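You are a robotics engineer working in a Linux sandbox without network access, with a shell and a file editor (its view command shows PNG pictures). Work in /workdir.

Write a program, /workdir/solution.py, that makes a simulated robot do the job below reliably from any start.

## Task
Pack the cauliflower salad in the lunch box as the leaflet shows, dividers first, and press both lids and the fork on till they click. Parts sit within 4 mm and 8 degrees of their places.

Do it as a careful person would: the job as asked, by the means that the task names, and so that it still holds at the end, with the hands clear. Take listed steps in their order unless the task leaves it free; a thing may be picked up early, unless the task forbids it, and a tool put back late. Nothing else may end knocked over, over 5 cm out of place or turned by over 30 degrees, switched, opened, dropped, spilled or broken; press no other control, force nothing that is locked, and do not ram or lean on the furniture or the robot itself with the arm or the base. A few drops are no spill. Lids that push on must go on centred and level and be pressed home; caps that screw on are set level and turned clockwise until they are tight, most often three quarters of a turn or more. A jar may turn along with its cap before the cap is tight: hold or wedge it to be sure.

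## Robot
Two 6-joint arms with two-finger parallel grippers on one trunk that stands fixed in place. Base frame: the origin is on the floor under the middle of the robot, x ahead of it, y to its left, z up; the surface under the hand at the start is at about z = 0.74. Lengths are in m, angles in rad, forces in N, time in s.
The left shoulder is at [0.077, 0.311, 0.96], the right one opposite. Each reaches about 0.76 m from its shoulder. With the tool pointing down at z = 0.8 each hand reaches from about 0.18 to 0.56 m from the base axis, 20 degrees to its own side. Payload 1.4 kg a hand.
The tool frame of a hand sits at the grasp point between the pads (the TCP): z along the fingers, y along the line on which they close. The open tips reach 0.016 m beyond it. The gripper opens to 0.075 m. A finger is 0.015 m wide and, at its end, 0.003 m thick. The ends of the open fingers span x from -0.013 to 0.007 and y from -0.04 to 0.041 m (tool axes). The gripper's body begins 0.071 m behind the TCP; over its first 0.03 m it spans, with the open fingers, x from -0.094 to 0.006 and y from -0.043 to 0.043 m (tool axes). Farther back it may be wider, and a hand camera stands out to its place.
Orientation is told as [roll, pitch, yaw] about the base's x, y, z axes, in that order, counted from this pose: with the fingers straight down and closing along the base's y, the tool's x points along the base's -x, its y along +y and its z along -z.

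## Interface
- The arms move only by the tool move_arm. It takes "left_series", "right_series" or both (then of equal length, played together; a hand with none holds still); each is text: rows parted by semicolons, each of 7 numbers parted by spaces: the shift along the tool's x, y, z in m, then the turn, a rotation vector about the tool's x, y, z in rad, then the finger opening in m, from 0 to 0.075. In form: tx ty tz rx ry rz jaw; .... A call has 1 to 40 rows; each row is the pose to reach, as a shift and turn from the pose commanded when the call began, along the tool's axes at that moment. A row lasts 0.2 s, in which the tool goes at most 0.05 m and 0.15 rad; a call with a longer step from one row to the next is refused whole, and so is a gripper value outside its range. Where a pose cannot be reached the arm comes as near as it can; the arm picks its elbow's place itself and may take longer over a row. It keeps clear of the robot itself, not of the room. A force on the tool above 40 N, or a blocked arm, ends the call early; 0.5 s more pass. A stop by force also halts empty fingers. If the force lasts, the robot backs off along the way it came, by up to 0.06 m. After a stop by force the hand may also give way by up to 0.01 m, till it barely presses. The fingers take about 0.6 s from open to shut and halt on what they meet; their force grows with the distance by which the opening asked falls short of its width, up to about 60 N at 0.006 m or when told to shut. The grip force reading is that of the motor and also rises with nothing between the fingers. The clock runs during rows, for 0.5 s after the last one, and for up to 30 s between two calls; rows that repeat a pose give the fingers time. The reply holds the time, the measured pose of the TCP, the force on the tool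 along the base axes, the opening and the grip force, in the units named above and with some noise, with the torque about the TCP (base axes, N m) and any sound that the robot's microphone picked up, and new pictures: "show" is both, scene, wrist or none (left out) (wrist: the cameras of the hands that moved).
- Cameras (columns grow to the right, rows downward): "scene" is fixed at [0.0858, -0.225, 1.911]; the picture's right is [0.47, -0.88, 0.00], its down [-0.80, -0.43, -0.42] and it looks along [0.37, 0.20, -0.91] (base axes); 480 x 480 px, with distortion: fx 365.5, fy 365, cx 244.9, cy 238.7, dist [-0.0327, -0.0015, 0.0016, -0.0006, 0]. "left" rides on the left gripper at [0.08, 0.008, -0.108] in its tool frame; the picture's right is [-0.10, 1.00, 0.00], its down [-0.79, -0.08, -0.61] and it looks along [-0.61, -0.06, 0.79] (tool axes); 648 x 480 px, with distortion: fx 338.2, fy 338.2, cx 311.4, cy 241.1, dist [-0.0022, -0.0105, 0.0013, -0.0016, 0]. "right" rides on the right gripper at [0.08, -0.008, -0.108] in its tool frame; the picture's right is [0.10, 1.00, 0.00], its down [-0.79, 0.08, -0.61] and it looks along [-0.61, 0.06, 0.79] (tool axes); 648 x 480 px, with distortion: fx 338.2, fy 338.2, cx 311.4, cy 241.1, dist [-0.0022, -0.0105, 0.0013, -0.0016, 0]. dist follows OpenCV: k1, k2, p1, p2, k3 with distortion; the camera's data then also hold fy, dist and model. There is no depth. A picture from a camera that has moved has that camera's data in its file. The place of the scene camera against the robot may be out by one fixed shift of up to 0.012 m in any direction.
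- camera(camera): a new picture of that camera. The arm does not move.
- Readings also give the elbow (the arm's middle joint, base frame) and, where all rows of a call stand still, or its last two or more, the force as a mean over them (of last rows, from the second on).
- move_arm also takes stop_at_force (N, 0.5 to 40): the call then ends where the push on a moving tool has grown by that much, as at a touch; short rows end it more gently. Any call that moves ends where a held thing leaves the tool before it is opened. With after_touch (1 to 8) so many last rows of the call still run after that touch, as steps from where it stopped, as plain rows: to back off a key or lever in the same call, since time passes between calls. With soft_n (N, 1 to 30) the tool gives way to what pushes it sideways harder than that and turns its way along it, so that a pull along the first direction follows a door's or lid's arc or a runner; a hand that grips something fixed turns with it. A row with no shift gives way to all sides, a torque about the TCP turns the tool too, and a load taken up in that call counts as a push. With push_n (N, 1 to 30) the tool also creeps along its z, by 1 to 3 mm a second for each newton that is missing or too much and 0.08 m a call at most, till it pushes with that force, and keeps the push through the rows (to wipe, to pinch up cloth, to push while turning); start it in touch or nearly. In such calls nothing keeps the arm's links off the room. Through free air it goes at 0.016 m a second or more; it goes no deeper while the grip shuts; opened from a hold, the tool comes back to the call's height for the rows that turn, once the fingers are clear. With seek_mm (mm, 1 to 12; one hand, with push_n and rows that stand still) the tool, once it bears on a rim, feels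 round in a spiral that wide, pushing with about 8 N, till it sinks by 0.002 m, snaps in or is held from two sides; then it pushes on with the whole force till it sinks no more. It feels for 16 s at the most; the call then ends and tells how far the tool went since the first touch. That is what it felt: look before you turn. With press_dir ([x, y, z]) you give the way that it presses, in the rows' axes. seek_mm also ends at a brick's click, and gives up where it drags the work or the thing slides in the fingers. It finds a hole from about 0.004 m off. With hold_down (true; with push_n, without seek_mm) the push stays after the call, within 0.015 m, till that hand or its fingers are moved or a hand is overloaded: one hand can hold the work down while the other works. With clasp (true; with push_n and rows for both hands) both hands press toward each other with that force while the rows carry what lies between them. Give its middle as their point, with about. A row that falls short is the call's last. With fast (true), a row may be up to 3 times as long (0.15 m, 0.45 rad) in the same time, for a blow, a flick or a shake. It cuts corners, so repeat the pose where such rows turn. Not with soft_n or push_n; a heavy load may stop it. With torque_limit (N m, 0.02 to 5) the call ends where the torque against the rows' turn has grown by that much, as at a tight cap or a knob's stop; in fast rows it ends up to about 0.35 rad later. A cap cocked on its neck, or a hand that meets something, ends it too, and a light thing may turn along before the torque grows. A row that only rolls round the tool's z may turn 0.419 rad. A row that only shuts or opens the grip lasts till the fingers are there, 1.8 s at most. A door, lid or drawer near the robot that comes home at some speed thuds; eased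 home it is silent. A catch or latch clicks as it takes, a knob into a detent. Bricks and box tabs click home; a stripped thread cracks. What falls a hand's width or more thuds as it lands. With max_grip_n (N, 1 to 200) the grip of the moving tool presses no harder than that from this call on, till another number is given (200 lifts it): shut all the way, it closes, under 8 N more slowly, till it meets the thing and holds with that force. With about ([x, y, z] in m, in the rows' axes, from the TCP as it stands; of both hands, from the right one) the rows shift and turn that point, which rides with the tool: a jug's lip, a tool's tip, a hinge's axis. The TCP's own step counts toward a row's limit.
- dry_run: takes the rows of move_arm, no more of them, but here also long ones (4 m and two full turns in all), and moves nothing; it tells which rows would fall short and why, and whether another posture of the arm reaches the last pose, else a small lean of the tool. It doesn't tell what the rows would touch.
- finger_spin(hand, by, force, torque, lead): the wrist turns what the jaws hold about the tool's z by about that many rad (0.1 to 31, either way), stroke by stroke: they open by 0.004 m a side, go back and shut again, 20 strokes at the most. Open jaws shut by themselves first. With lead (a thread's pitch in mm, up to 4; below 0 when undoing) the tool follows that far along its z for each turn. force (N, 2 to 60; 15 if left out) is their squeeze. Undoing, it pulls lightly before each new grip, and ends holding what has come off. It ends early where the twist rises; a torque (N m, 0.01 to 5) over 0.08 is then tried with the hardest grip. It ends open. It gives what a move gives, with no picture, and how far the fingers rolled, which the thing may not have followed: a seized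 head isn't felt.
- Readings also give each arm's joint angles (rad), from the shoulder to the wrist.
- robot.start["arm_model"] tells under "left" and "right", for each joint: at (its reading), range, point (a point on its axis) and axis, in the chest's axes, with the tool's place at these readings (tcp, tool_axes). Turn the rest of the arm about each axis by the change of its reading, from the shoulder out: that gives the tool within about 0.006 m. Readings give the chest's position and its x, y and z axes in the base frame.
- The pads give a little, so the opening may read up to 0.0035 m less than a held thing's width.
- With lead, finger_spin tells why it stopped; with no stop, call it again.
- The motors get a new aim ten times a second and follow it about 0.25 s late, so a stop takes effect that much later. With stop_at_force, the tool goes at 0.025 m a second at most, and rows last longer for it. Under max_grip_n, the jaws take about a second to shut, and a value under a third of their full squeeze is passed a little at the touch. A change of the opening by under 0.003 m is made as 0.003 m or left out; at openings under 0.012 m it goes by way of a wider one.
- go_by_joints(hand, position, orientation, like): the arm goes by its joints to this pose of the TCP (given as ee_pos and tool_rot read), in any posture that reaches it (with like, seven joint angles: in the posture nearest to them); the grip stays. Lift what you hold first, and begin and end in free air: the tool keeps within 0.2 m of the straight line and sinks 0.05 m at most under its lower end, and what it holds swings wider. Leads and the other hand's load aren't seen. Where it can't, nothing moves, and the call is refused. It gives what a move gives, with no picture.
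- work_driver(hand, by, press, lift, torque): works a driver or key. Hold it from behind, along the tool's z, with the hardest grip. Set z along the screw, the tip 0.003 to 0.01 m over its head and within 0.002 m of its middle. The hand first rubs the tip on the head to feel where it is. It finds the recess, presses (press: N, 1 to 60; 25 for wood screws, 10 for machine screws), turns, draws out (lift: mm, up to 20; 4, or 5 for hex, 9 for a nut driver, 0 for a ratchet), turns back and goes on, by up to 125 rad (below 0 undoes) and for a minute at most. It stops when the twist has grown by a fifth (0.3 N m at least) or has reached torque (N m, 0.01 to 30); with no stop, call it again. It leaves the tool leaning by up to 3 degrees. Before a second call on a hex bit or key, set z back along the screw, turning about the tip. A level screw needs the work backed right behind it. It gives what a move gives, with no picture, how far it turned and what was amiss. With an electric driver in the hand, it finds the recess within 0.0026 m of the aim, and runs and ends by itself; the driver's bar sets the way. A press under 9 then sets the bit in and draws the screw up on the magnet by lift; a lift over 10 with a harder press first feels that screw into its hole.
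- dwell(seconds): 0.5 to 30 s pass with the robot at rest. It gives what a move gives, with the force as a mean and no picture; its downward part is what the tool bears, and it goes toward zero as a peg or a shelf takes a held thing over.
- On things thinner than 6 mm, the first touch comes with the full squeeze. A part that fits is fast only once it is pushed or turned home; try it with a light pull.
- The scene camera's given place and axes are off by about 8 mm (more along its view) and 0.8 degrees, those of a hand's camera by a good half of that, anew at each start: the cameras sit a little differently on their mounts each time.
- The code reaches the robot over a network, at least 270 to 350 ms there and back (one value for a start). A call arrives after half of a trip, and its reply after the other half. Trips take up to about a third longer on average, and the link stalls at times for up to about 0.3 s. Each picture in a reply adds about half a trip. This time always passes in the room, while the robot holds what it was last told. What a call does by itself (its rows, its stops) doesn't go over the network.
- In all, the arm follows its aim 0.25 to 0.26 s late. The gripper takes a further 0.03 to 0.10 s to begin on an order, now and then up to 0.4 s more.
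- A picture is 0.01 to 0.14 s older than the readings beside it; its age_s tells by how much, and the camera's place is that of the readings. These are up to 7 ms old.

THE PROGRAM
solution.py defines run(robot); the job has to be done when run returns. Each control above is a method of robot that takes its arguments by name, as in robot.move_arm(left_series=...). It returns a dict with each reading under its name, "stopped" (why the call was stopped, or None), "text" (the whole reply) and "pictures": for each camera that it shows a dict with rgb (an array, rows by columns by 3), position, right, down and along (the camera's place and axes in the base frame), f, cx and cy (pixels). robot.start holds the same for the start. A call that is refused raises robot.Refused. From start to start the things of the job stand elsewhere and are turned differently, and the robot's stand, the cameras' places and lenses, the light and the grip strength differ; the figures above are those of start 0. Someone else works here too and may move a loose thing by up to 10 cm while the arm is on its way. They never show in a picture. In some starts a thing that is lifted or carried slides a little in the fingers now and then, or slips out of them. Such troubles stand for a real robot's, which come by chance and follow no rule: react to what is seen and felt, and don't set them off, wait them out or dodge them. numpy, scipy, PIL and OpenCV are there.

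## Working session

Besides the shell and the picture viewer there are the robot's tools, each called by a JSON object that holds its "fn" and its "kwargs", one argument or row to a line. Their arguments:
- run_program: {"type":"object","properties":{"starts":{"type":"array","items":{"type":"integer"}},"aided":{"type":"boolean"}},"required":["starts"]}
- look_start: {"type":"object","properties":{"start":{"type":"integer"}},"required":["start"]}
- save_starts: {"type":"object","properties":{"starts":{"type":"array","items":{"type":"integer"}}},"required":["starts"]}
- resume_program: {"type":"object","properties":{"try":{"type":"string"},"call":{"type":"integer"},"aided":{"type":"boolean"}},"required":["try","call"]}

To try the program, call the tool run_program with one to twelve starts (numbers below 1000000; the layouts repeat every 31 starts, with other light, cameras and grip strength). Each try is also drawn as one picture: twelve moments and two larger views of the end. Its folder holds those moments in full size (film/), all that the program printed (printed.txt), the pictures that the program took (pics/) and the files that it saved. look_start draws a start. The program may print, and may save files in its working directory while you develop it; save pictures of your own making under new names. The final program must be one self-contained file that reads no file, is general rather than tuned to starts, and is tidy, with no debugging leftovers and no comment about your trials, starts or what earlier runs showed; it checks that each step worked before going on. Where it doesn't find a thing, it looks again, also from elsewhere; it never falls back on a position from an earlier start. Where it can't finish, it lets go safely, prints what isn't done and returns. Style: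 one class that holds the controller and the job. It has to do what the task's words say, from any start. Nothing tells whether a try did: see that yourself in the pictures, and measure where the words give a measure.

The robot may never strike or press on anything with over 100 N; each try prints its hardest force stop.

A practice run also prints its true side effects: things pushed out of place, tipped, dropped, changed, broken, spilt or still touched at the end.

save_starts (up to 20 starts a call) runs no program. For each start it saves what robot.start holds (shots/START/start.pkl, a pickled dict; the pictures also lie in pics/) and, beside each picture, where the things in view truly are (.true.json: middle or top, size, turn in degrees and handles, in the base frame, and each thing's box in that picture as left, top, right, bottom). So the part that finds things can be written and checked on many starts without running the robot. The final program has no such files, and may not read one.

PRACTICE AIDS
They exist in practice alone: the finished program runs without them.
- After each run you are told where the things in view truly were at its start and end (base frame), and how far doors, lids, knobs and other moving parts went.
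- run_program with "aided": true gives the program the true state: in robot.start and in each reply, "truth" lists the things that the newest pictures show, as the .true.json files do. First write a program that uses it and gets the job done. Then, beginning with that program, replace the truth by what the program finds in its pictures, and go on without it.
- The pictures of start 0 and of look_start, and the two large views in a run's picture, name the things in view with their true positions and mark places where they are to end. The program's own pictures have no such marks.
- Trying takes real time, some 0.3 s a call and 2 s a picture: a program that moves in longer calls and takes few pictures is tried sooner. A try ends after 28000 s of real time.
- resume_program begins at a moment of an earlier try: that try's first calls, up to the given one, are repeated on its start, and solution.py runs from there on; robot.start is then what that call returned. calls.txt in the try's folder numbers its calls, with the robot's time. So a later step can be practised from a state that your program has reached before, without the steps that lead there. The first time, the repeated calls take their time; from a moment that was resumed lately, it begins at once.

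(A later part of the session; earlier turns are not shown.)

```bash
cd /workdir && cat dev/src/f_plan.py
```

```text
    # ------------------------------------------------------------------------------ planning

    def seat(self, kind, index):
        """The pose that a thing is to have in the end. The pot's lid goes where the pot stands."""
        pose = self.box @ kind.places[index]
        if kind is POT_LID:
            pose[:2, 3] = apply(self.of_kind(POT)[0].pose, POT.height * UP[None])[0, :2]
        return pose

    def appraise(self, arm, tools, thing, blocks):
        """What it costs to take or leave a thing at each tool pose; infinite where it cannot be done."""
        room = np.minimum(self.reach(arm, tools), self.reach(arm, raised(tools, HOVER)))
        cost, ok = np.full(room.shape, np.inf), room > 0
        free = self.clearance(arm, tools[ok], hand_points(thing.kind.width + 0.004), blocks, 0.007)
        slant = np.arccos(np.clip(-tools[ok][:, 2, 2], -1, 1))
        cost[ok] = (np.where(free > -0.001, ((0.007 - free) / 0.004) ** 2, np.inf) + ramp(room[ok], 0.2, 0)
                    + 1.5 * np.maximum(slant - 0.35, 0) + 4 * ramp(slant, 0.55, 0.95) * self.in_box(tools[ok][:, :3, 3]))
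        return cost

    def cheapest(self, arm, thing, pose, grips, give=NO_SLACK, shove=NO_SLACK):
        """For each grip the least cost of having a thing at a pose, and the shove, turn and slack that give it."""
        turns = frame(about(2, np.array(thing.kind.turns)))
        variants = (shove.poses[:, None, None] @ turns[:, None] @ give.poses).reshape(-1, 4, 4)
        extra = (shove.cost[:, None] + np.tile(give.cost, len(turns))).reshape(-1, 1)
        blocks = thickened(self.obstacles(thing), apply(pose, UP[None] * thing.kind.height / 2)[0])
        cost = self.appraise(arm, (pose @ variants)[:, None] @ grips, thing, blocks) + extra
        return cost.min(0), variants[cost.argmin(0)]

    def leeway(self, thing, index):
        """How the fingers may tip a thing that is hemmed in by the box, and shove it toward its place."""
        if not self.in_box(middle_of(thing)):
            return NO_SLACK, NO_SLACK
        way = unit((self.seat(thing.kind, index)[:3, 3] - middle_of(thing)) * (1, 1, 0)) @ thing.pose[:3, :3]
        shoves = np.array(thing.kind.shoves)
        return thing.kind.sway, Record(poses=frame(pos=np.outer(shoves, way)), cost=500 * shoves)

    def spots(self, thing, count=8):
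        """Free and level places on the table for a thing, first those that both arms reach best."""
        low, high = self.board[:2, 3] + TABLE_LOW + 0.015, self.board[:2, 3] + TABLE_HIGH - 0.015
        yaws = np.arange(4) * np.pi / 2 if len(thing.kind.turns) <= 2 else [0]
        x, y, yaw = grid(np.arange(low[0], high[0], 0.02), np.arange(-0.4, 0.4, 0.02), yaws).T
        poses = frame(about(2, yaw), np.c_[x, y, 0 * x + TABLE + 0.01])
        points = apply(poses, thing.kind.edges * (1, 1, 0))
        height, step = self.ground(points)
        blocks = [block for block in self.obstacles(thing) if block.half[2] > BOARD.half[2] or block.half[0] < 0.1]
        room = nearest(points, blocks + [solid(self.box, BOX_SIZE)], 0.05).min(1)
        usable = ((points[..., :2] > low) & (points[..., :2] < high)).all((1, 2)) & (room > 0.012)
        usable &= (np.ptp(height, axis=1) == 0) & (step.min(1) > 0.006)
        poses[:, 2, 3] = height[:, 0]
        rank = np.max([length(poses[:, :3, 3] - shoulder) for shoulder in SHOULDER.values()], 0) - 2 * room
        chosen = []
        for i in np.nonzero(usable)[0][np.argsort(rank[usable])]:
            if len(chosen) < count * len(yaws) and all(np.hypot(x[i] - x[j], y[i] - y[j]) > 0.05 or yaw[i] != yaw[j] for j in chosen):
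                chosen.append(i)
        return poses[chosen]

    def plan(self, thing, index):
        """The cheapest first leg toward a place in the box: straight there, or to a spot on the table
        from which either hand takes the thing anew. None if there is no way."""
        grips, own = thing.kind.holds.poses, thing.kind.holds.cost
        takes = [self.cheapest(arm, thing, thing.pose, grips, *self.leeway(thing, index)) for arm in self.arms]
        leaves = [self.cheapest(arm, thing, self.seat(thing.kind, index), grips, thing.kind.slack)[0] for arm in self.arms]

        def legs(spot, ends, rest):
            for arm, (take, turns), end in zip(self.arms, takes, ends):
                i = np.argmin(own + take + end)
                yield Record(arm=arm, hold=grips[i], turn=turns[i], spot=spot, cost=own[i] + take[i] + end[i] + rest)

        best = min(legs(None, leaves, 0), key=lambda leg: leg.cost)
        least = RELAY + min((own + take).min() for take, _ in takes) + min((own + leave).min() for leave in leaves)
        for spot in self.spots(thing) if thing.kind is not DIVIDER else ():
            if best.cost > least + 0.1:
                there = [self.cheapest(arm, thing, spot, grips, thing.kind.table_slack)[0] for arm in self.arms]
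                rest = RELAY + min((own + self.cheapest(arm, thing, spot, grips)[0] + leave).min()
                                   for arm, leave in zip(self.arms, leaves))
                best = min(best, *legs(spot, there, rest), key=lambda leg: leg.cost)
        return best if np.isfinite(best.cost) else None

    def opening(self, arm, thing, tool, width):
        """The opening that leaves the fingers as clear of the thing as of all else."""
        jaws, blocks = np.minimum(width + np.arange(0.004, 0.025, 0.001), OPEN), thickened(self.obstacles(thing), tool[:3, 3])
        room = [min((jaw - width) / 2, self.clearance(arm, tool[None], hand_points(jaw), blocks)[0]) for jaw in jaws]
        return jaws[np.argmax(room)]

    # ------------------------------------------------------------------------------ taking and leaving

    def line_up(self, arm, goal, entry, lever):
        """Sinks to the entry height over a pose of the tool."""
        for height in (0.058, 0.035):
            if height > entry + 0.005:
                self.creep(arm, self.above(arm, goal, height), lever)
        self.settle(arm, self.above(arm, goal, entry), lever)

    def lower(self, arm, goal, heights, lever):
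        """Sinks through these heights over a pose unless it is held up. Tells how far above the pose the tool ends."""
        for stage in self.above(arm, goal, heights):
            self.creep(arm, stage, lever, free=False)
            if length(offset(self.tool(arm), stage)[:3]) > 0.0025:
                self.creep(arm, stage, lever, free=False)
            if self.tool(arm)[2, 3] > stage[2, 3] + 0.006:
                break
        return self.tool(arm)[2, 3] - goal[2, 3]

    def pick(self, thing, leg):
        """Takes a thing up as planned. Tells whether it is in the hand."""
        arm, kind = leg.arm, thing.kind
        planned = thing.pose @ leg.turn @ leg.hold
        if not self.travel(arm, self.above(arm, planned, HOVER)):
            return False
        view = self.look(arm)
        if self.in_box(middle_of(thing)):
            self.follow_box(view)
        thing.sure = self.confirm(thing, [view])
        goal = thing.pose @ leg.turn @ leg.hold
        if not thing.sure or length(offset(goal, planned)[:3]) > 0.012 or self.reach(arm, goal) < -0.015:
            return False
        jaw = self.opening(arm, thing, goal, kind.width)
        self.set_jaw(arm, jaw)
        self.line_up(arm, goal, 0.02, 0.04)
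        down = self.lower(arm, goal, (0.01, 0), 0.04) < 0.005
        if down:
            self.set_jaw(arm, 0, max_grip_n=kind.squeeze)
        if not down or abs(arm.width - kind.width) > 0.006:
            self.set_jaw(arm, jaw)
            self.rise(arm)
            thing.sure = False
            return False
        # The fingers centre the thing between them and turn it square to them.
        meant, thing.pose = inverse(leg.hold), thing.pose @ leg.turn
        arm.held, arm.grip = thing, inverse(moved(meant, offset(inverse(self.tool(arm)) @ thing.pose, meant) * (1, 0, 1, 0, 1, 0)))
        if kind is DIVIDER and not self.in_box(middle_of(thing)):
            self.room = self.room + carried(thing.pose, [RACK])
        self.rise(arm)
        return arm.held is not None

    def check_grip(self, arm, view):
        """Corrects where the held thing sits in the fingers."""
        thing, tool = arm.held, self.tool(arm)
        found = self.match(thing.kind, tool @ inverse(arm.grip), [view], [0.003, 0.0007, 0.003, 0.005, 0.03, 0.005],
                           (20, 12, 6, 4), (), hand=tool)
        self.last_grip = found
        if found.score > 0.25:
            arm.grip = inverse(found.pose) @ tool
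        thing.pose = tool @ inverse(arm.grip)

    def sight_seat(self, arm, view):
        """Corrects where the held thing has to go by this view. Tells whether the view shows it."""
        shown = self.follow_box(view)
        if shown and arm.held.kind is POT_LID:
            self.confirm(self.of_kind(POT)[0], [view], 0.02)
        return shown

    def put(self, arm, spot, index):
        """Sets the held thing down on a spot, or else at its place. Tells whether it did."""
        thing, kind, doubt = arm.held, arm.held.kind, True
        for _ in range(4):
            target = self.seat(kind, index) if spot is None else spot
            cost, (variant,) = self.cheapest(arm, thing, target, arm.grip[None], kind.slack if spot is None else kind.table_slack)
            planned = target @ variant @ arm.grip
            if not np.isfinite(cost[0]) or not self.travel(arm, raised(planned, HOVER)) or not arm.held:
                return False
            view = self.look(arm)
            self.check_grip(arm, view)
            if spot is None:
                if not self.sight_seat(arm, view) and doubt:
                    doubt = False
                    self.recover_box(self.other(arm))
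                    if not arm.held:
                        return False
                    continue
                target = self.seat(kind, index)
            if length(offset(target @ variant @ arm.grip, planned) * (1, 1, 1, 0.1, 0.1, 0.1)) < 0.012:
                return self.set_down(arm, target, variant, index if spot is None else None)
        return False

    def aim_over(self, arm, index, variant, lever, recheck):
        """Lines the held thing up over its place by sight."""
        thing, kind = arm.held, arm.held.kind
        for _ in range(3):
            view = self.look(arm)
            if recheck:
                self.check_grip(arm, view)
            seen, wanted = self.sight_seat(arm, view), raised(self.seat(kind, index) @ variant, kind.descent[0])
            miss = length((apply(thing.pose, kind.edges) - apply(wanted, kind.edges))[:, :2]).mean()
            if miss < 0.001 or not self.settle(arm, wanted @ arm.grip, lever) or not seen or not arm.held:
                break

    def set_down(self, arm, target, variant, index):
        """Lowers the held thing and lets it go. If it is held up over its place, it is lifted and offered anew."""
        thing, kind = arm.held, arm.held.kind
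        lever = length(apply(inverse(arm.grip), kind.edges)).max()
        for tries, nudge in enumerate(kind.nudges if index is not None else [(0, 0)]):
            pose = shift(*nudge, 0 if index is None else kind.rest) @ variant
            if tries:
                self.creep(arm, raised(self.tool(arm), kind.descent[0] + 0.003 - short), lever, free=False)
            else:
                self.line_up(arm, target @ pose @ arm.grip, kind.descent[0], lever)
            if arm.held and index is not None:
                self.aim_over(arm, index, pose, lever, tries > 0 or kind is DIVIDER)
                target = self.seat(kind, index)
            goal = target @ pose @ arm.grip
            short = self.lower(arm, goal, kind.descent[1:], lever) if arm.held else 1
            if index is not None and not self.clicked and short < 0.011 and (short > 0.003 or kind.slack is not NO_SLACK):
                self.settle(arm, goal, lever, free=False)
                short = self.tool(arm)[2, 3] - goal[2, 3]
            if not arm.held:
                break
            if short < 0.005 or self.clicked:
                self.release(arm)
                thing.pose = target @ level(0, 0, 0, yaw_of(variant))
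                return True
        self.rise(arm, goal[2, 3] + HOVER - self.tool(arm)[2, 3])
        return False

    def release(self, arm):
        thing, arm.held = arm.held, None
        self.set_jaw(arm, self.opening(arm, thing, self.tool(arm), max(arm.width + 0.001, thing.kind.width - 0.001)))
        self.rise(arm)

    def set_aside(self, arm):
        """Leaves the held thing on a free spot of the table."""
        thing = arm.held
        for spot in self.spots(thing, 20):
            if not arm.held or self.put(arm, spot, None):
                break
        thing.sure = False

    def let_go(self, arm):
        """Frees the hand: on a free spot if there is one, else on whatever is below it."""
        self.set_aside(arm)
        if arm.held:
            start = self.tool(arm)
            path = line(start, raised(start, TABLE - arm.held.pose[2, 3]), step=0.005)
            self.drive(arm, path[np.logical_and.accumulate(self.reach(arm, path) > -0.02)], stop_at_force=12)
        if arm.held:
            self.release(arm)

    def press(self, thing):
        """Presses on a thing with the fingertips, harder and harder, till it clicks."""
        jaw, point = thing.kind.press
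        heading, lean = grid(ROUND if len(thing.kind.turns) > 2 else (0, np.pi), np.arange(-0.2, 0.7, 0.05)).T
        tips = np.c_[np.where(lean > 0, 0.007, -0.005), 0 * lean, 0.016 + 0 * lean]
        holds = frame(attitude(heading, lean), point) @ frame(pos=-tips)
        costs = []
        for arm in self.arms:
            tools = thing.pose @ holds
            room = np.minimum(self.reach(arm, tools), self.reach(arm, raised(tools, HOVER)))
            free = self.clearance(arm, tools, hand_points(jaw), self.obstacles(thing), 0.01)
            costs.append(np.where((room > 0.05) & (free > 0), ramp(room, 0.4, 0) + np.abs(lean - 0.1) - 50 * free, np.inf))
        side, best = np.unravel_index(np.argmin(costs), np.shape(costs))
        arm = self.arms[side]
        if not np.isfinite(costs[side][best]) or not self.travel(arm, raised(thing.pose @ holds[best], HOVER)):
            return
        self.set_jaw(arm, jaw)
        view = self.look(arm)
        self.follow_box(view)
        if not self.confirm(thing, [view], 0.03):
            return
        goal = raised(level(*thing.pose[:3, 3], yaw_of(thing.pose)) @ holds[best], -0.002)
        self.line_up(arm, goal, 0.012, 0.03)
        self.lower(arm, goal, (0,), 0.03)
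        tip = apply(forward(arm.side, arm.q), tips[best][None])[0]
        rest, per_newton = arm.aim, -jacobian(arm.side, arm.q, tip)[2] / JOINT_STIFFNESS
        for force in range(4, 40, 3):
            stopped = self.play(arm, [rest + force * per_newton] * 3, jaw)
            self.last_force = force
            if stopped or self.clicked or arm.force[2] > 33:
                break
        if not stopped:
            self.play(arm, [rest + force * per_newton / 2, rest, rest], jaw)
        self.rise(arm)
```

```bash
cd /workdir && cut -c1-260 runs/028_start37/printed.txt
```

```text
129 DONE divider
129 PICK floret [0.519 0.147] left cost2.5 direct
132   confirm floret 1 sc0.97 seen1.00 d [-0.2, 0.2, 0.1] e[-0.5, 0.2, -0.7] t0/0
141   down [-1.2, 0.1, -0.4] [0.1, 0.4, -0.0] att [-120.0, 15.0, 11.0] F [7.0, -2.0, -2.0]
145   grip sc0.68 seen0.73 w 37.8 d [0.6, -0.0, 0.4] [-0.0, -0.1, -0.0] e[-0.0, 0.3, -0.8] t0/0
145 *** DROP floret hover [0.549 0.063 0.812]
148   PUT FAILED
148 STUDY floret [0.549 0.063]
154   studied [0.6, 0.0, 0.18, 0.21, 0.19, 0.2, 0.25, 0.31, 0.37, 0.29] e[-0.5, -0.3, -0.7] t0/0
154 PICK floret [0.34  0.152] right cost3.4 direct
158   confirm floret 1 sc0.86 seen1.00 d [-1.1, -0.2, 0.1] e[-2.5, -1.7, -0.2] t0/0
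165   down [-0.2, 0.6, 0.5] [0.9, 0.1, -0.1] att [150.0, 22.0, -11.0] F [-4.0, -5.0, 2.0]
168 *** DROP floret 0.93 [0.548 0.014 0.812]
170   PUT FAILED
170 STUDY floret [0.549 0.014]
177   admit [('floret', 0.66), ('floret', 0.65)] [('floret', 'e[0.7, 0.6, 1.5] t64/63')]
177   studied [0.12, 0.04, 0.08, 0.07, 0.09, 0.07, 0.08, 0.11, 0.06] e[23.6, 7.2, 46.9] t0/63
177 STUDY floret [0.542 0.006]
183   studied [0.55, 0.59, 0.55, 0.33, 0.19, 0.21, 0.22, 0.25, 0.24, 0.54] e[0.1, 0.6, -1.5] t64/63
183 PICK floret [0.541 0.006] left cost14.8 [0.33 0.08]
185   confirm floret 1 sc0.86 seen0.94 d [-1.3, -0.6, -0.1] est[-26.6, -7.0, -0.2] t64 TRUE[-25.6, -7.6, -0.7] t63
192   down [-0.0, 0.9, 1.8] [-1.4, 0.0, -0.6] att [53.0, 14.0, -29.0] F [-6.0, 4.0, 3.0]
197   grip sc0.52 seen0.66 w 35.0 d [1.1, -0.0, 0.8] [0.0, -0.1, -0.0] e[-0.3, -3.5, -3.1] t0/9
204   down [0.7, -0.7, 0.7] [0.1, 0.9, 0.3] att [-104.0, -24.0, 26.0] F [-0.0, 1.0, 2.0]
207   confirm floret 1 sc0.96 seen1.00 d [1.1, 4.3, -0.0] e[-1.7, -0.7, -0.4] t0/0
207 PICK floret [0.333 0.22 ] left cost3.5 direct
209   confirm floret 1 sc0.88 seen1.00 d [0.2, -0.9, 0.1] e[-0.1, -0.6, -0.3] t0/0
218   down [-0.7, 0.3, -0.9] [-0.3, 1.0, 0.1] att [-105.0, 30.0, 11.0] F [0.0, 0.0, 3.0]
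222   grip sc0.73 seen0.69 w 37.8 d [0.7, -0.0, 0.4] [0.0, -0.1, -0.0] e[0.5, -1.8, -1.7] t0/0
223 *** DROP floret half [0.554 0.01  0.792]
226   PUT FAILED
226 STUDY floret [0.553 0.008]
232   studied [0.66, 0.0, 0.23, 0.31, 0.29, 0.14, 0.2, 0.56, 0.47, 0.24] e[-0.5, -1.1, -0.6] t0/0
232 PICK floret [0.555 0.01 ] left cost6.2 direct
234   confirm floret 1 sc0.86 seen1.00 d [0.1, -0.2, 0.1] est[2.5, -2.5, 0.1] t0 TRUE[2.1, -2.5, 0.3] t0
242   down [-0.9, 1.5, -0.5] [-0.3, 0.7, -0.3] att [60.0, 15.0, -26.0] F [-8.0, 5.0, 2.0]
246   grip sc0.78 seen0.73 w 35.0 d [-0.4, 0.0, -0.2] [0.0, 0.0, -0.0] e[-1.5, -3.4, -0.8] t0/0
255   down [-1.3, -0.1, -1.5] [0.6, 0.4, 0.3] att [76.0, 14.0, -25.0] F [-1.0, 1.0, 3.0]
256   let go est[-0.4, -0.3, 0.4] t0 F [0.0, 0.0, 2.0]
259   confirm floret 1 sc0.85 seen0.97 d [-0.4, 2.5, 0.1] est[-0.4, 2.5, 0.1] t0 TRUE[-0.5, 2.2, 0.3] t0
259 INSPECT 1
266   confirm floret 3 sc0.89 seen1.00 d [-0.4, 0.3, -0.0] est[-0.7, 2.8, 0.1] t0 TRUE[-0.5, 2.1, 0.3] t0
266 PICK floret [0.625 0.385] left cost3.7 direct
268   confirm floret 1 sc0.80 seen1.00 d [-1.0, 1.3, -0.0] e[0.5, 2.8, -2.0] t0/0
274   down [-0.3, -0.7, -1.7] [-0.9, -0.0, -0.3] att [15.0, 30.0, -11.0] F [1.0, 0.0, 3.0]
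276 *** DROP floret rise [0.619 0.383 0.808]
278 STUDY floret [0.622 0.383]
284   studied [0.75, 0.32, 0.34, 0.18, 0.23, 0.28, 0.29, 0.28, 0.28] e[0.5, 2.3, -1.4] t0/0
284 PICK floret [0.523 0.409] left cost3.0 direct
286   confirm floret 1 sc0.70 seen1.00 d [-0.2, -0.4, -0.0] e[-0.4, 0.8, -0.6] t0/0
295   down [0.4, 0.7, 0.9] [-0.4, -0.6, 0.6] att [-30.0, 22.0, -11.0] F [7.0, 3.0, -1.0]
299   grip sc0.62 seen0.64 w 35.3 d [1.0, 0.0, 0.7] [0.0, -0.1, 0.0] e[-1.2, -0.0, -0.7] t0/1
312   down [-0.5, 0.4, -1.2] [0.3, 0.2, -0.1] att [-89.0, 23.0, -12.0] F [0.0, 0.0, 3.0]
316   let go est[-0.6, 0.3, -0.1] t0 F [1.0, -0.0, 4.0]
319   confirm floret 1 sc0.95 seen0.64 d [-0.4, -0.0, -0.0] est[-0.4, -0.0, -0.0] t0 TRUE[-0.6, -0.4, 0.3] t0
319 PICK floret [0.556 0.482] left cost3.1 direct
322   confirm floret 1 sc0.94 seen1.00 d [0.0, 0.7, 0.1] e[-0.3, 1.3, -0.2] t0/0
330   down [0.6, -0.1, -0.5] [-0.5, -0.5, -0.4] att [90.0, 7.0, -11.0] F [-9.0, -4.0, 1.0]
334   grip sc0.59 seen0.74 w 38.4 d [0.4, -0.0, 0.4] [-0.0, -0.0, 0.0] e[-1.6, -0.8, 0.5] t0/1
334 *** DROP floret hover [0.446 0.012 0.813]
337   PUT FAILED
337 STUDY floret [0.447 0.011]
343   studied [0.68, 0.07, 0.22, 0.23, 0.23, 0.37, 0.33, 0.26, 0.2, 0.14] e[-0.9, -0.2, -0.5] t0/0
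343 PICK floret [0.328 0.084] left cost0.9 direct
345   confirm floret 1 sc0.91 seen1.00 d [0.7, 2.0, -0.1] e[-1.0, 1.3, -0.4] t0/0
354   down [1.4, -0.8, 0.4] [0.8, 0.1, 0.1] att [-105.0, 15.0, -0.0] F [-0.0, 0.0, 2.0]
357 *** DROP floret 0.9 [0.495 0.063 0.82 ]
359   PUT FAILED
359 STUDY floret [0.495 0.064]
365   studied [0.62, 0.08, 0.19, 0.16, 0.21, 0.19, 0.22, 0.34, 0.36, 0.32] e[-0.1, -0.3, -0.8] t0/0
365 PICK floret [0.495 0.063] left cost2.4 direct
367   confirm floret 1 sc0.88 seen0.67 d [0.1, 0.1, -0.0] est[-4.4, 0.3, -0.6] t0 TRUE[-4.6, -0.2, 0.3] t0
375   down [-0.4, 0.3, -0.2] [0.7, -0.1, -0.0] att [-89.0, 23.0, -0.0] F [-2.0, 0.0, 2.0]
379   grip sc0.66 seen0.67 w 37.0 d [0.8, -0.0, 0.5] [-0.0, -0.1, 0.0] e[-0.5, -0.5, -1.3] t0/1
390   down [-1.7, 1.1, -0.3] [-0.5, 0.0, 0.6] att [-89.0, 22.0, -0.0] F [7.0, -2.0, -1.0]
391   let go est[0.3, -0.1, 1.5] t0 F [6.0, -2.0, -1.0]
394   confirm floret 1 sc0.95 seen0.67 d [-0.3, 0.0, -0.0] est[-0.3, 0.0, -0.0] t0 TRUE[-0.9, -1.2, 0.3] t0
394 PICK floret [0.617 0.383] left cost1.0 direct
396   confirm floret 1 sc0.77 seen1.00 d [0.1, -0.0, -0.0] e[0.6, 2.2, -1.4] t0/0
407   down [2.8, 0.6, 0.4] [0.4, -0.7, 0.6] att [-30.0, 30.0, 6.0] F [-9.0, -2.0, 1.0]
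411   grip sc0.63 seen0.71 w 37.8 d [0.9, -0.0, 0.8] [-0.0, -0.0, -0.0] e[-0.2, -1.8, -1.9] t0/1
424   down [-0.7, 0.7, -1.4] [-0.5, 0.6, -0.1] att [-89.0, 30.0, 6.0] F [0.0, 0.0, 3.0]
428   let go est[0.2, -0.6, 3.2] t1 F [5.0, -2.0, -2.0]
431   confirm floret 1 sc0.87 seen1.00 d [-0.1, -1.3, 0.1] est[-0.1, -1.3, 0.1] t0 TRUE[-1.5, -3.2, 0.3] t0
431 INSPECT 6
437   confirm floret 3 sc0.94 seen0.94 d [0.1, -0.5, 0.0] est[-0.6, 2.3, 0.1] t0 TRUE[-0.3, 1.9, 0.3] t0
437   confirm floret 3 sc0.87 seen0.76 d [-0.3, -0.2, -0.0] est[-0.7, -0.2, -0.0] t0 TRUE[-0.5, 0.6, 0.3] t0
437   confirm floret 3 sc0.85 seen0.92 d [0.5, 0.2, -0.1] est[-0.9, 1.3, -0.3] t0 TRUE[-1.4, 0.6, 0.3] t0
437   confirm floret 3 sc0.88 seen0.83 d [0.1, 0.6, -0.1] est[-2.8, 0.1, -0.2] t0 TRUE[-1.5, 0.9, 0.3] t0
437   confirm floret 3 sc0.94 seen1.00 d [-0.3, -1.4, -0.1] est[-0.5, -2.7, 0.0] t0 TRUE[-1.4, -3.2, 0.3] t0
437   confirm floret 3 sc0.90 seen0.93 d [-0.3, -0.8, -0.1] est[-0.5, -0.8, -0.1] t0 TRUE[-0.6, -1.2, 0.3] t0
437 DONE floret
437 STUDY cucumber chunk [0.676 0.253]
443   studied [0.6, 0.83, 0.35, 0.84, 0.35, 0.23, 0.24, 0.19, 0.26, 0.3, 0.23, 0.22] e[2.1, -0.0, -2.8] t9/10
443 PICK cucumber chunk [0.677 0.253] left cost5.8 [0.35 0.08]
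445   confirm cucumber 1 sc0.80 seen0.88 d [-0.2, 0.8, -0.3] e[2.0, 0.7, -3.1] t10/10
454   down [0.6, -0.3, 0.5] [0.8, -0.1, 0.4] att [-0.0, 49.0, -0.0] F [1.0, -0.0, 3.0]
458   grip sc0.00 seen0.69 w 39.8 d [0.6, -0.0, -0.5] [0.0, -0.1, -0.0] e[2.2, 0.5, -0.2] t11/12
458 *** DROP cucumber chunk hover [0.348 0.081 0.812]
461   PUT FAILED
461 STUDY cucumber chunk [0.349 0.08 ]
467   studied [0.96] e[-1.2, -1.2, 0.2] t0/0
467 PICK cucumber chunk [0.611 0.303] left cost2.2 direct
469   confirm cucumber 1 sc0.85 seen1.00 d [-0.0, 0.4, 1.7] e[0.6, 1.2, -0.2] t0/0
479   down [-0.3, -0.4, 2.2] [0.4, 0.2, -0.4] att [-30.0, 30.0, 0.0] F [-0.0, -0.0, 2.0]
483   grip sc0.80 seen0.70 w 39.5 d [1.6, -0.1, 1.1] [-0.0, -0.1, 0.0] e[-0.2, -1.7, -1.3] t11/11
501   down [0.9, -0.6, 0.4] [0.1, 0.1, 0.3] att [-80.0, 29.0, 13.0] F [-5.0, 4.0, 1.0]
504   let go est[-2.8, -0.4, 4.5] t10 F [-2.0, 1.0, 1.0]
507   confirm cucumber 1 sc0.85 seen0.64 d [-5.2, 1.0, 0.3] est[-5.2, 1.1, 0.3] t0 TRUE[-5.3, 0.5, -0.0] t0
507 INSPECT 1
514   confirm cucumber 3 sc0.83 seen0.90 d [0.1, -0.5, -0.5] est[-5.3, 0.6, -0.2] t0 TRUE[-5.2, 0.6, -0.0] t0
514 PICK cucumber chunk [ 0.546 -0.043] right cost2.3 direct
516   confirm cucumber 1 sc0.87 seen0.71 d [-0.1, -0.0, 0.1] est[-5.4, 0.6, -0.1] t0 TRUE[-5.2, 0.6, -0.0] t0
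526   down [-2.3, -0.6, -1.4] [-0.8, 0.2, 0.0] att [95.0, 18.0, -12.0] F [-2.0, -1.0, 2.0]
529 *** DROP cucumber chunk 0.9 [ 0.549 -0.044  0.817]
531   PUT FAILED
531 STUDY cucumber chunk [ 0.551 -0.043]
537   studied [0.32, 0.0, 0.0, 0.04, 0.12, 0.16, 0.0, 0.05, 0.17, 0.0] e[-1.3, -1.1, 0.2] t0/0
537 PICK cucumber chunk [ 0.546 -0.044] right cost2.3 direct
539   confirm cucumber 1 sc0.89 seen0.69 d [-0.2, -0.2, 0.1] est[-5.5, -0.7, -0.1] t0 TRUE[-5.2, -0.4, -0.0] t0
549   down [-2.1, -1.4, -4.4] [-0.1, -0.2, -0.2] att [95.0, 18.0, -12.0] F [2.0, 1.0, 2.0]
553   grip sc0.23 seen0.76 w 43.1 d [0.3, -0.0, -0.0] [-0.0, -0.1, 0.0] e[-0.2, -0.9, -1.2] t10/1
562   down [0.2, 0.1, 0.0] [-0.2, 0.3, 0.9] att [94.0, 18.0, -11.0] F [6.0, 4.0, -3.0]
565   let go est[-2.5, 0.3, 5.2] t10 F [6.0, 3.0, -2.0]
568   confirm cucumber 1 sc0.91 seen0.68 d [-5.7, -1.3, 0.1] est[-5.7, -1.2, 0.1] t0 TRUE[-6.3, -0.5, -0.0] t0
568 INSPECT 1
574   confirm cucumber 3 sc0.84 seen0.90 d [0.3, 0.2, -0.2] est[-5.5, -0.9, -0.1] t0 TRUE[-6.2, -0.4, -0.0] t0
574 PICK cucumber chunk [ 0.546 -0.045] right cost2.2 direct
576   confirm cucumber 1 sc0.89 seen0.69 d [-0.1, -0.3, 0.2] est[-5.6, -1.2, 0.0] t0 TRUE[-6.2, -0.4, -0.0] t0
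584   down [-1.7, -0.6, -0.7] [-0.2, 0.5, 0.3] att [95.0, 18.0, -12.0] F [-3.0, -1.0, 2.0]
586 *** DROP cucumber chunk rise [ 0.548 -0.045  0.813]
588 STUDY cucumber chunk [ 0.55  -0.045]
594   studied [0.47, 0.0, 0.0, 0.1, 0.08, 0.16, 0.0, 0.03, 0.2, 0.0] e[-1.2, -1.0, 0.1] t0/0
594 PICK cucumber chunk [ 0.544 -0.045] right cost2.1 direct
596   confirm cucumber 1 sc0.92 seen0.64 d [-0.2, 0.1, 0.0] est[-7.2, -1.5, -0.2] t0 TRUE[-7.2, -1.3, -0.0] t0
606   down [-1.0, -0.9, -1.1] [-0.2, 0.3, 0.3] att [95.0, 18.0, -12.0] F [-3.0, -2.0, 2.0]
   ! 608 move_arm ['stopped in row 9 (right hand): the held thing left the tool; the commanded pose is now the measured one']
610   PICK FAILED w 0.0
610 STUDY cucumber chunk [ 0.55  -0.043]
616   studied [0.45, 0.0, 0.0, 0.02, 0.07, 0.11, 0.0, 0.04, 0.19, 0.0] e[-1.1, -0.7, 0.4] t0/0
616 PICK cucumber chunk [ 0.546 -0.046] right cost2.2 direct
618   confirm cucumber 1 sc0.90 seen0.69 d [-0.2, -0.1, 0.2] est[-5.3, -2.0, -0.1] t0 TRUE[-5.2, -2.3, -0.0] t0
629   down [-0.7, -0.1, -0.5] [-0.5, -0.7, 0.1] att [95.0, 14.0, -11.0] F [2.0, 2.0, 2.0]
633   grip sc0.25 seen0.76 w 42.3 d [-0.2, -0.0, 0.0] [-0.0, 0.0, 0.0] e[0.5, -0.5, -0.2] t10/1
653   down [1.3, 1.3, 1.0] [-0.3, -0.6, 0.2] att [94.0, 14.0, -11.0] F [-8.0, -5.0, 1.0]
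655   let go est[-3.2, -0.4, 5.9] t10 F [-4.0, -3.0, 1.0]
658   confirm cucumber 1 sc0.88 seen0.73 d [-4.0, -1.3, 0.1] est[-4.1, -1.3, 0.1] t0 TRUE[-4.3, -1.5, -0.0] t0
658 INSPECT 1
664   confirm cucumber 3 sc0.83 seen0.90 d [0.1, -0.1, -0.2] est[-4.1, -1.3, -0.0] t0 TRUE[-4.2, -1.4, -0.0] t0
664 PICK cucumber chunk [ 0.547 -0.045] right cost2.4 direct
666   confirm cucumber 1 sc0.87 seen0.72 d [-0.0, -0.1, 0.2] est[-4.1, -1.4, 0.2] t0 TRUE[-4.2, -1.4, -0.0] t0
674   down [-1.1, -0.7, -0.2] [-1.2, -0.4, -0.4] att [94.0, 14.0, -12.0] F [-3.0, -3.0, 2.0]
678   grip sc0.26 seen0.73 w 41.2 d [0.4, -0.1, 0.9] [-0.0, 0.2, 0.0] e[0.8, -1.9, 1.3] t10/2
679 *** DROP cucumber chunk half [ 0.548 -0.046  0.777]
682   PUT FAILED
682 STUDY cucumber chunk [ 0.549 -0.045]
688   admit [('cucumb', 0.26)] []
688   admit [('cucumb', 0.26), ('cucumb', 0.21)] []
688 SURVEY
708   admit [('cucumb', 0.94), ('cucumb', 0.88), ('cucumb', 0.43), ('cucumb', 0.18), ('corn c', 0.96), ('dressi', 0.99), ('dressi', 0.37), ('dressi', 0.21), ('dressi', 0.19), ('dressi', 0.86), ('lunch ', 0.95), ('lunch ', 0.2), ('lunch ', 0.22), ('lunch ', 0.1
708   missing [] unsure ['cucumber chunk']
708   studied [0.0, 0.14] e[3.3, -2.5, 32.6] t0/0
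708 STUDY cucumber chunk [ 0.544 -0.045]
714   studied [0.6, 0.25, 0.0, 0.01, 0.14, 0.1, 0.03, 0.0, 0.04] e[-1.2, -0.8, 0.0] t0/0
714 PICK cucumber chunk [ 0.544 -0.044] right cost2.1 direct
716   confirm cucumber 1 sc0.89 seen0.69 d [-0.2, -0.1, 0.2] est[-7.2, -0.4, -0.0] t0 TRUE[-7.2, -0.3, -0.0] t0
726   down [0.8, 0.2, 2.1] [-0.4, -0.6, 0.2] att [94.0, 18.0, -11.0] F [-0.0, -0.0, 2.0]
730   grip sc0.22 seen0.75 w 41.2 d [0.5, -0.0, 0.5] [-0.0, 0.0, 0.0] e[0.4, -0.5, 1.5] t10/1
736   down [0.2, -0.3, 0.2] [-0.0, -0.5, -0.0] att [94.0, 18.0, -11.0] F [1.0, 1.0, 2.0]
737   let go est[-2.2, -0.4, 5.1] t11 F [-0.0, 0.0, 2.0]
740   confirm cucumber 1 sc0.89 seen0.68 d [-3.1, -2.0, -0.0] est[-3.2, -1.9, -0.0] t0 TRUE[-3.3, -1.5, -0.0] t0
740 INSPECT 1
746   confirm cucumber 3 sc0.84 seen0.90 d [0.3, 0.1, -0.1] est[-3.0, -1.8, -0.1] t0 TRUE[-3.2, -1.4, -0.0] t0
746 PICK cucumber chunk [ 0.548 -0.045] right cost2.8 direct
748   confirm cucumber 1 sc0.90 seen0.69 d [-0.1, -0.3, 0.2] est[-3.2, -2.0, 0.0] t0 TRUE[-3.2, -1.4, -0.0] t0
759   down [3.0, 2.5, 3.0] [-0.6, -0.9, -0.2] att [94.0, 14.0, -12.0] F [-7.0, -4.0, 1.0]
   ! 761 move_arm ['stopped in row 10 (right hand): the held thing left the tool; the commanded pose is now the measured one']
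763   PICK FAILED w 0.0
763 STUDY cucumber chunk [ 0.559 -0.045]
769   studied [0.33, 0.0, 0.0, 0.14, 0.07, 0.09, 0.0, 0.09, 0.03, 0.0] e[-0.5, -1.3, 0.0] t0/0
769 NO PLAN cucumber chunk [ 0.559 -0.047  0.744] 0.0
769 NO PLAN cucumber chunk [ 0.559 -0.047  0.744] 0.0
769 NO PLAN cucumber chunk [ 0.559 -0.047  0.744] 0.0
769 NO PLAN cucumber chunk [ 0.559 -0.047  0.744] 0.0
769 NO PLAN cucumber chunk [ 0.559 -0.047  0.744] 0.0
769 NO PLAN cucumber chunk [ 0.559 -0.047  0.744] 0.0
769 NO PLAN cucumber chunk [ 0.559 -0.047  0.744] 0.0
769 NO PLAN cucumber chunk [ 0.559 -0.047  0.744] 0.0
Stopped: a cucumber chunk is not in its place
Not done: cucumber chunk, corn cup, dressing pot, dressing pot lid, lunch box lid, fork
770 END 913 54
```

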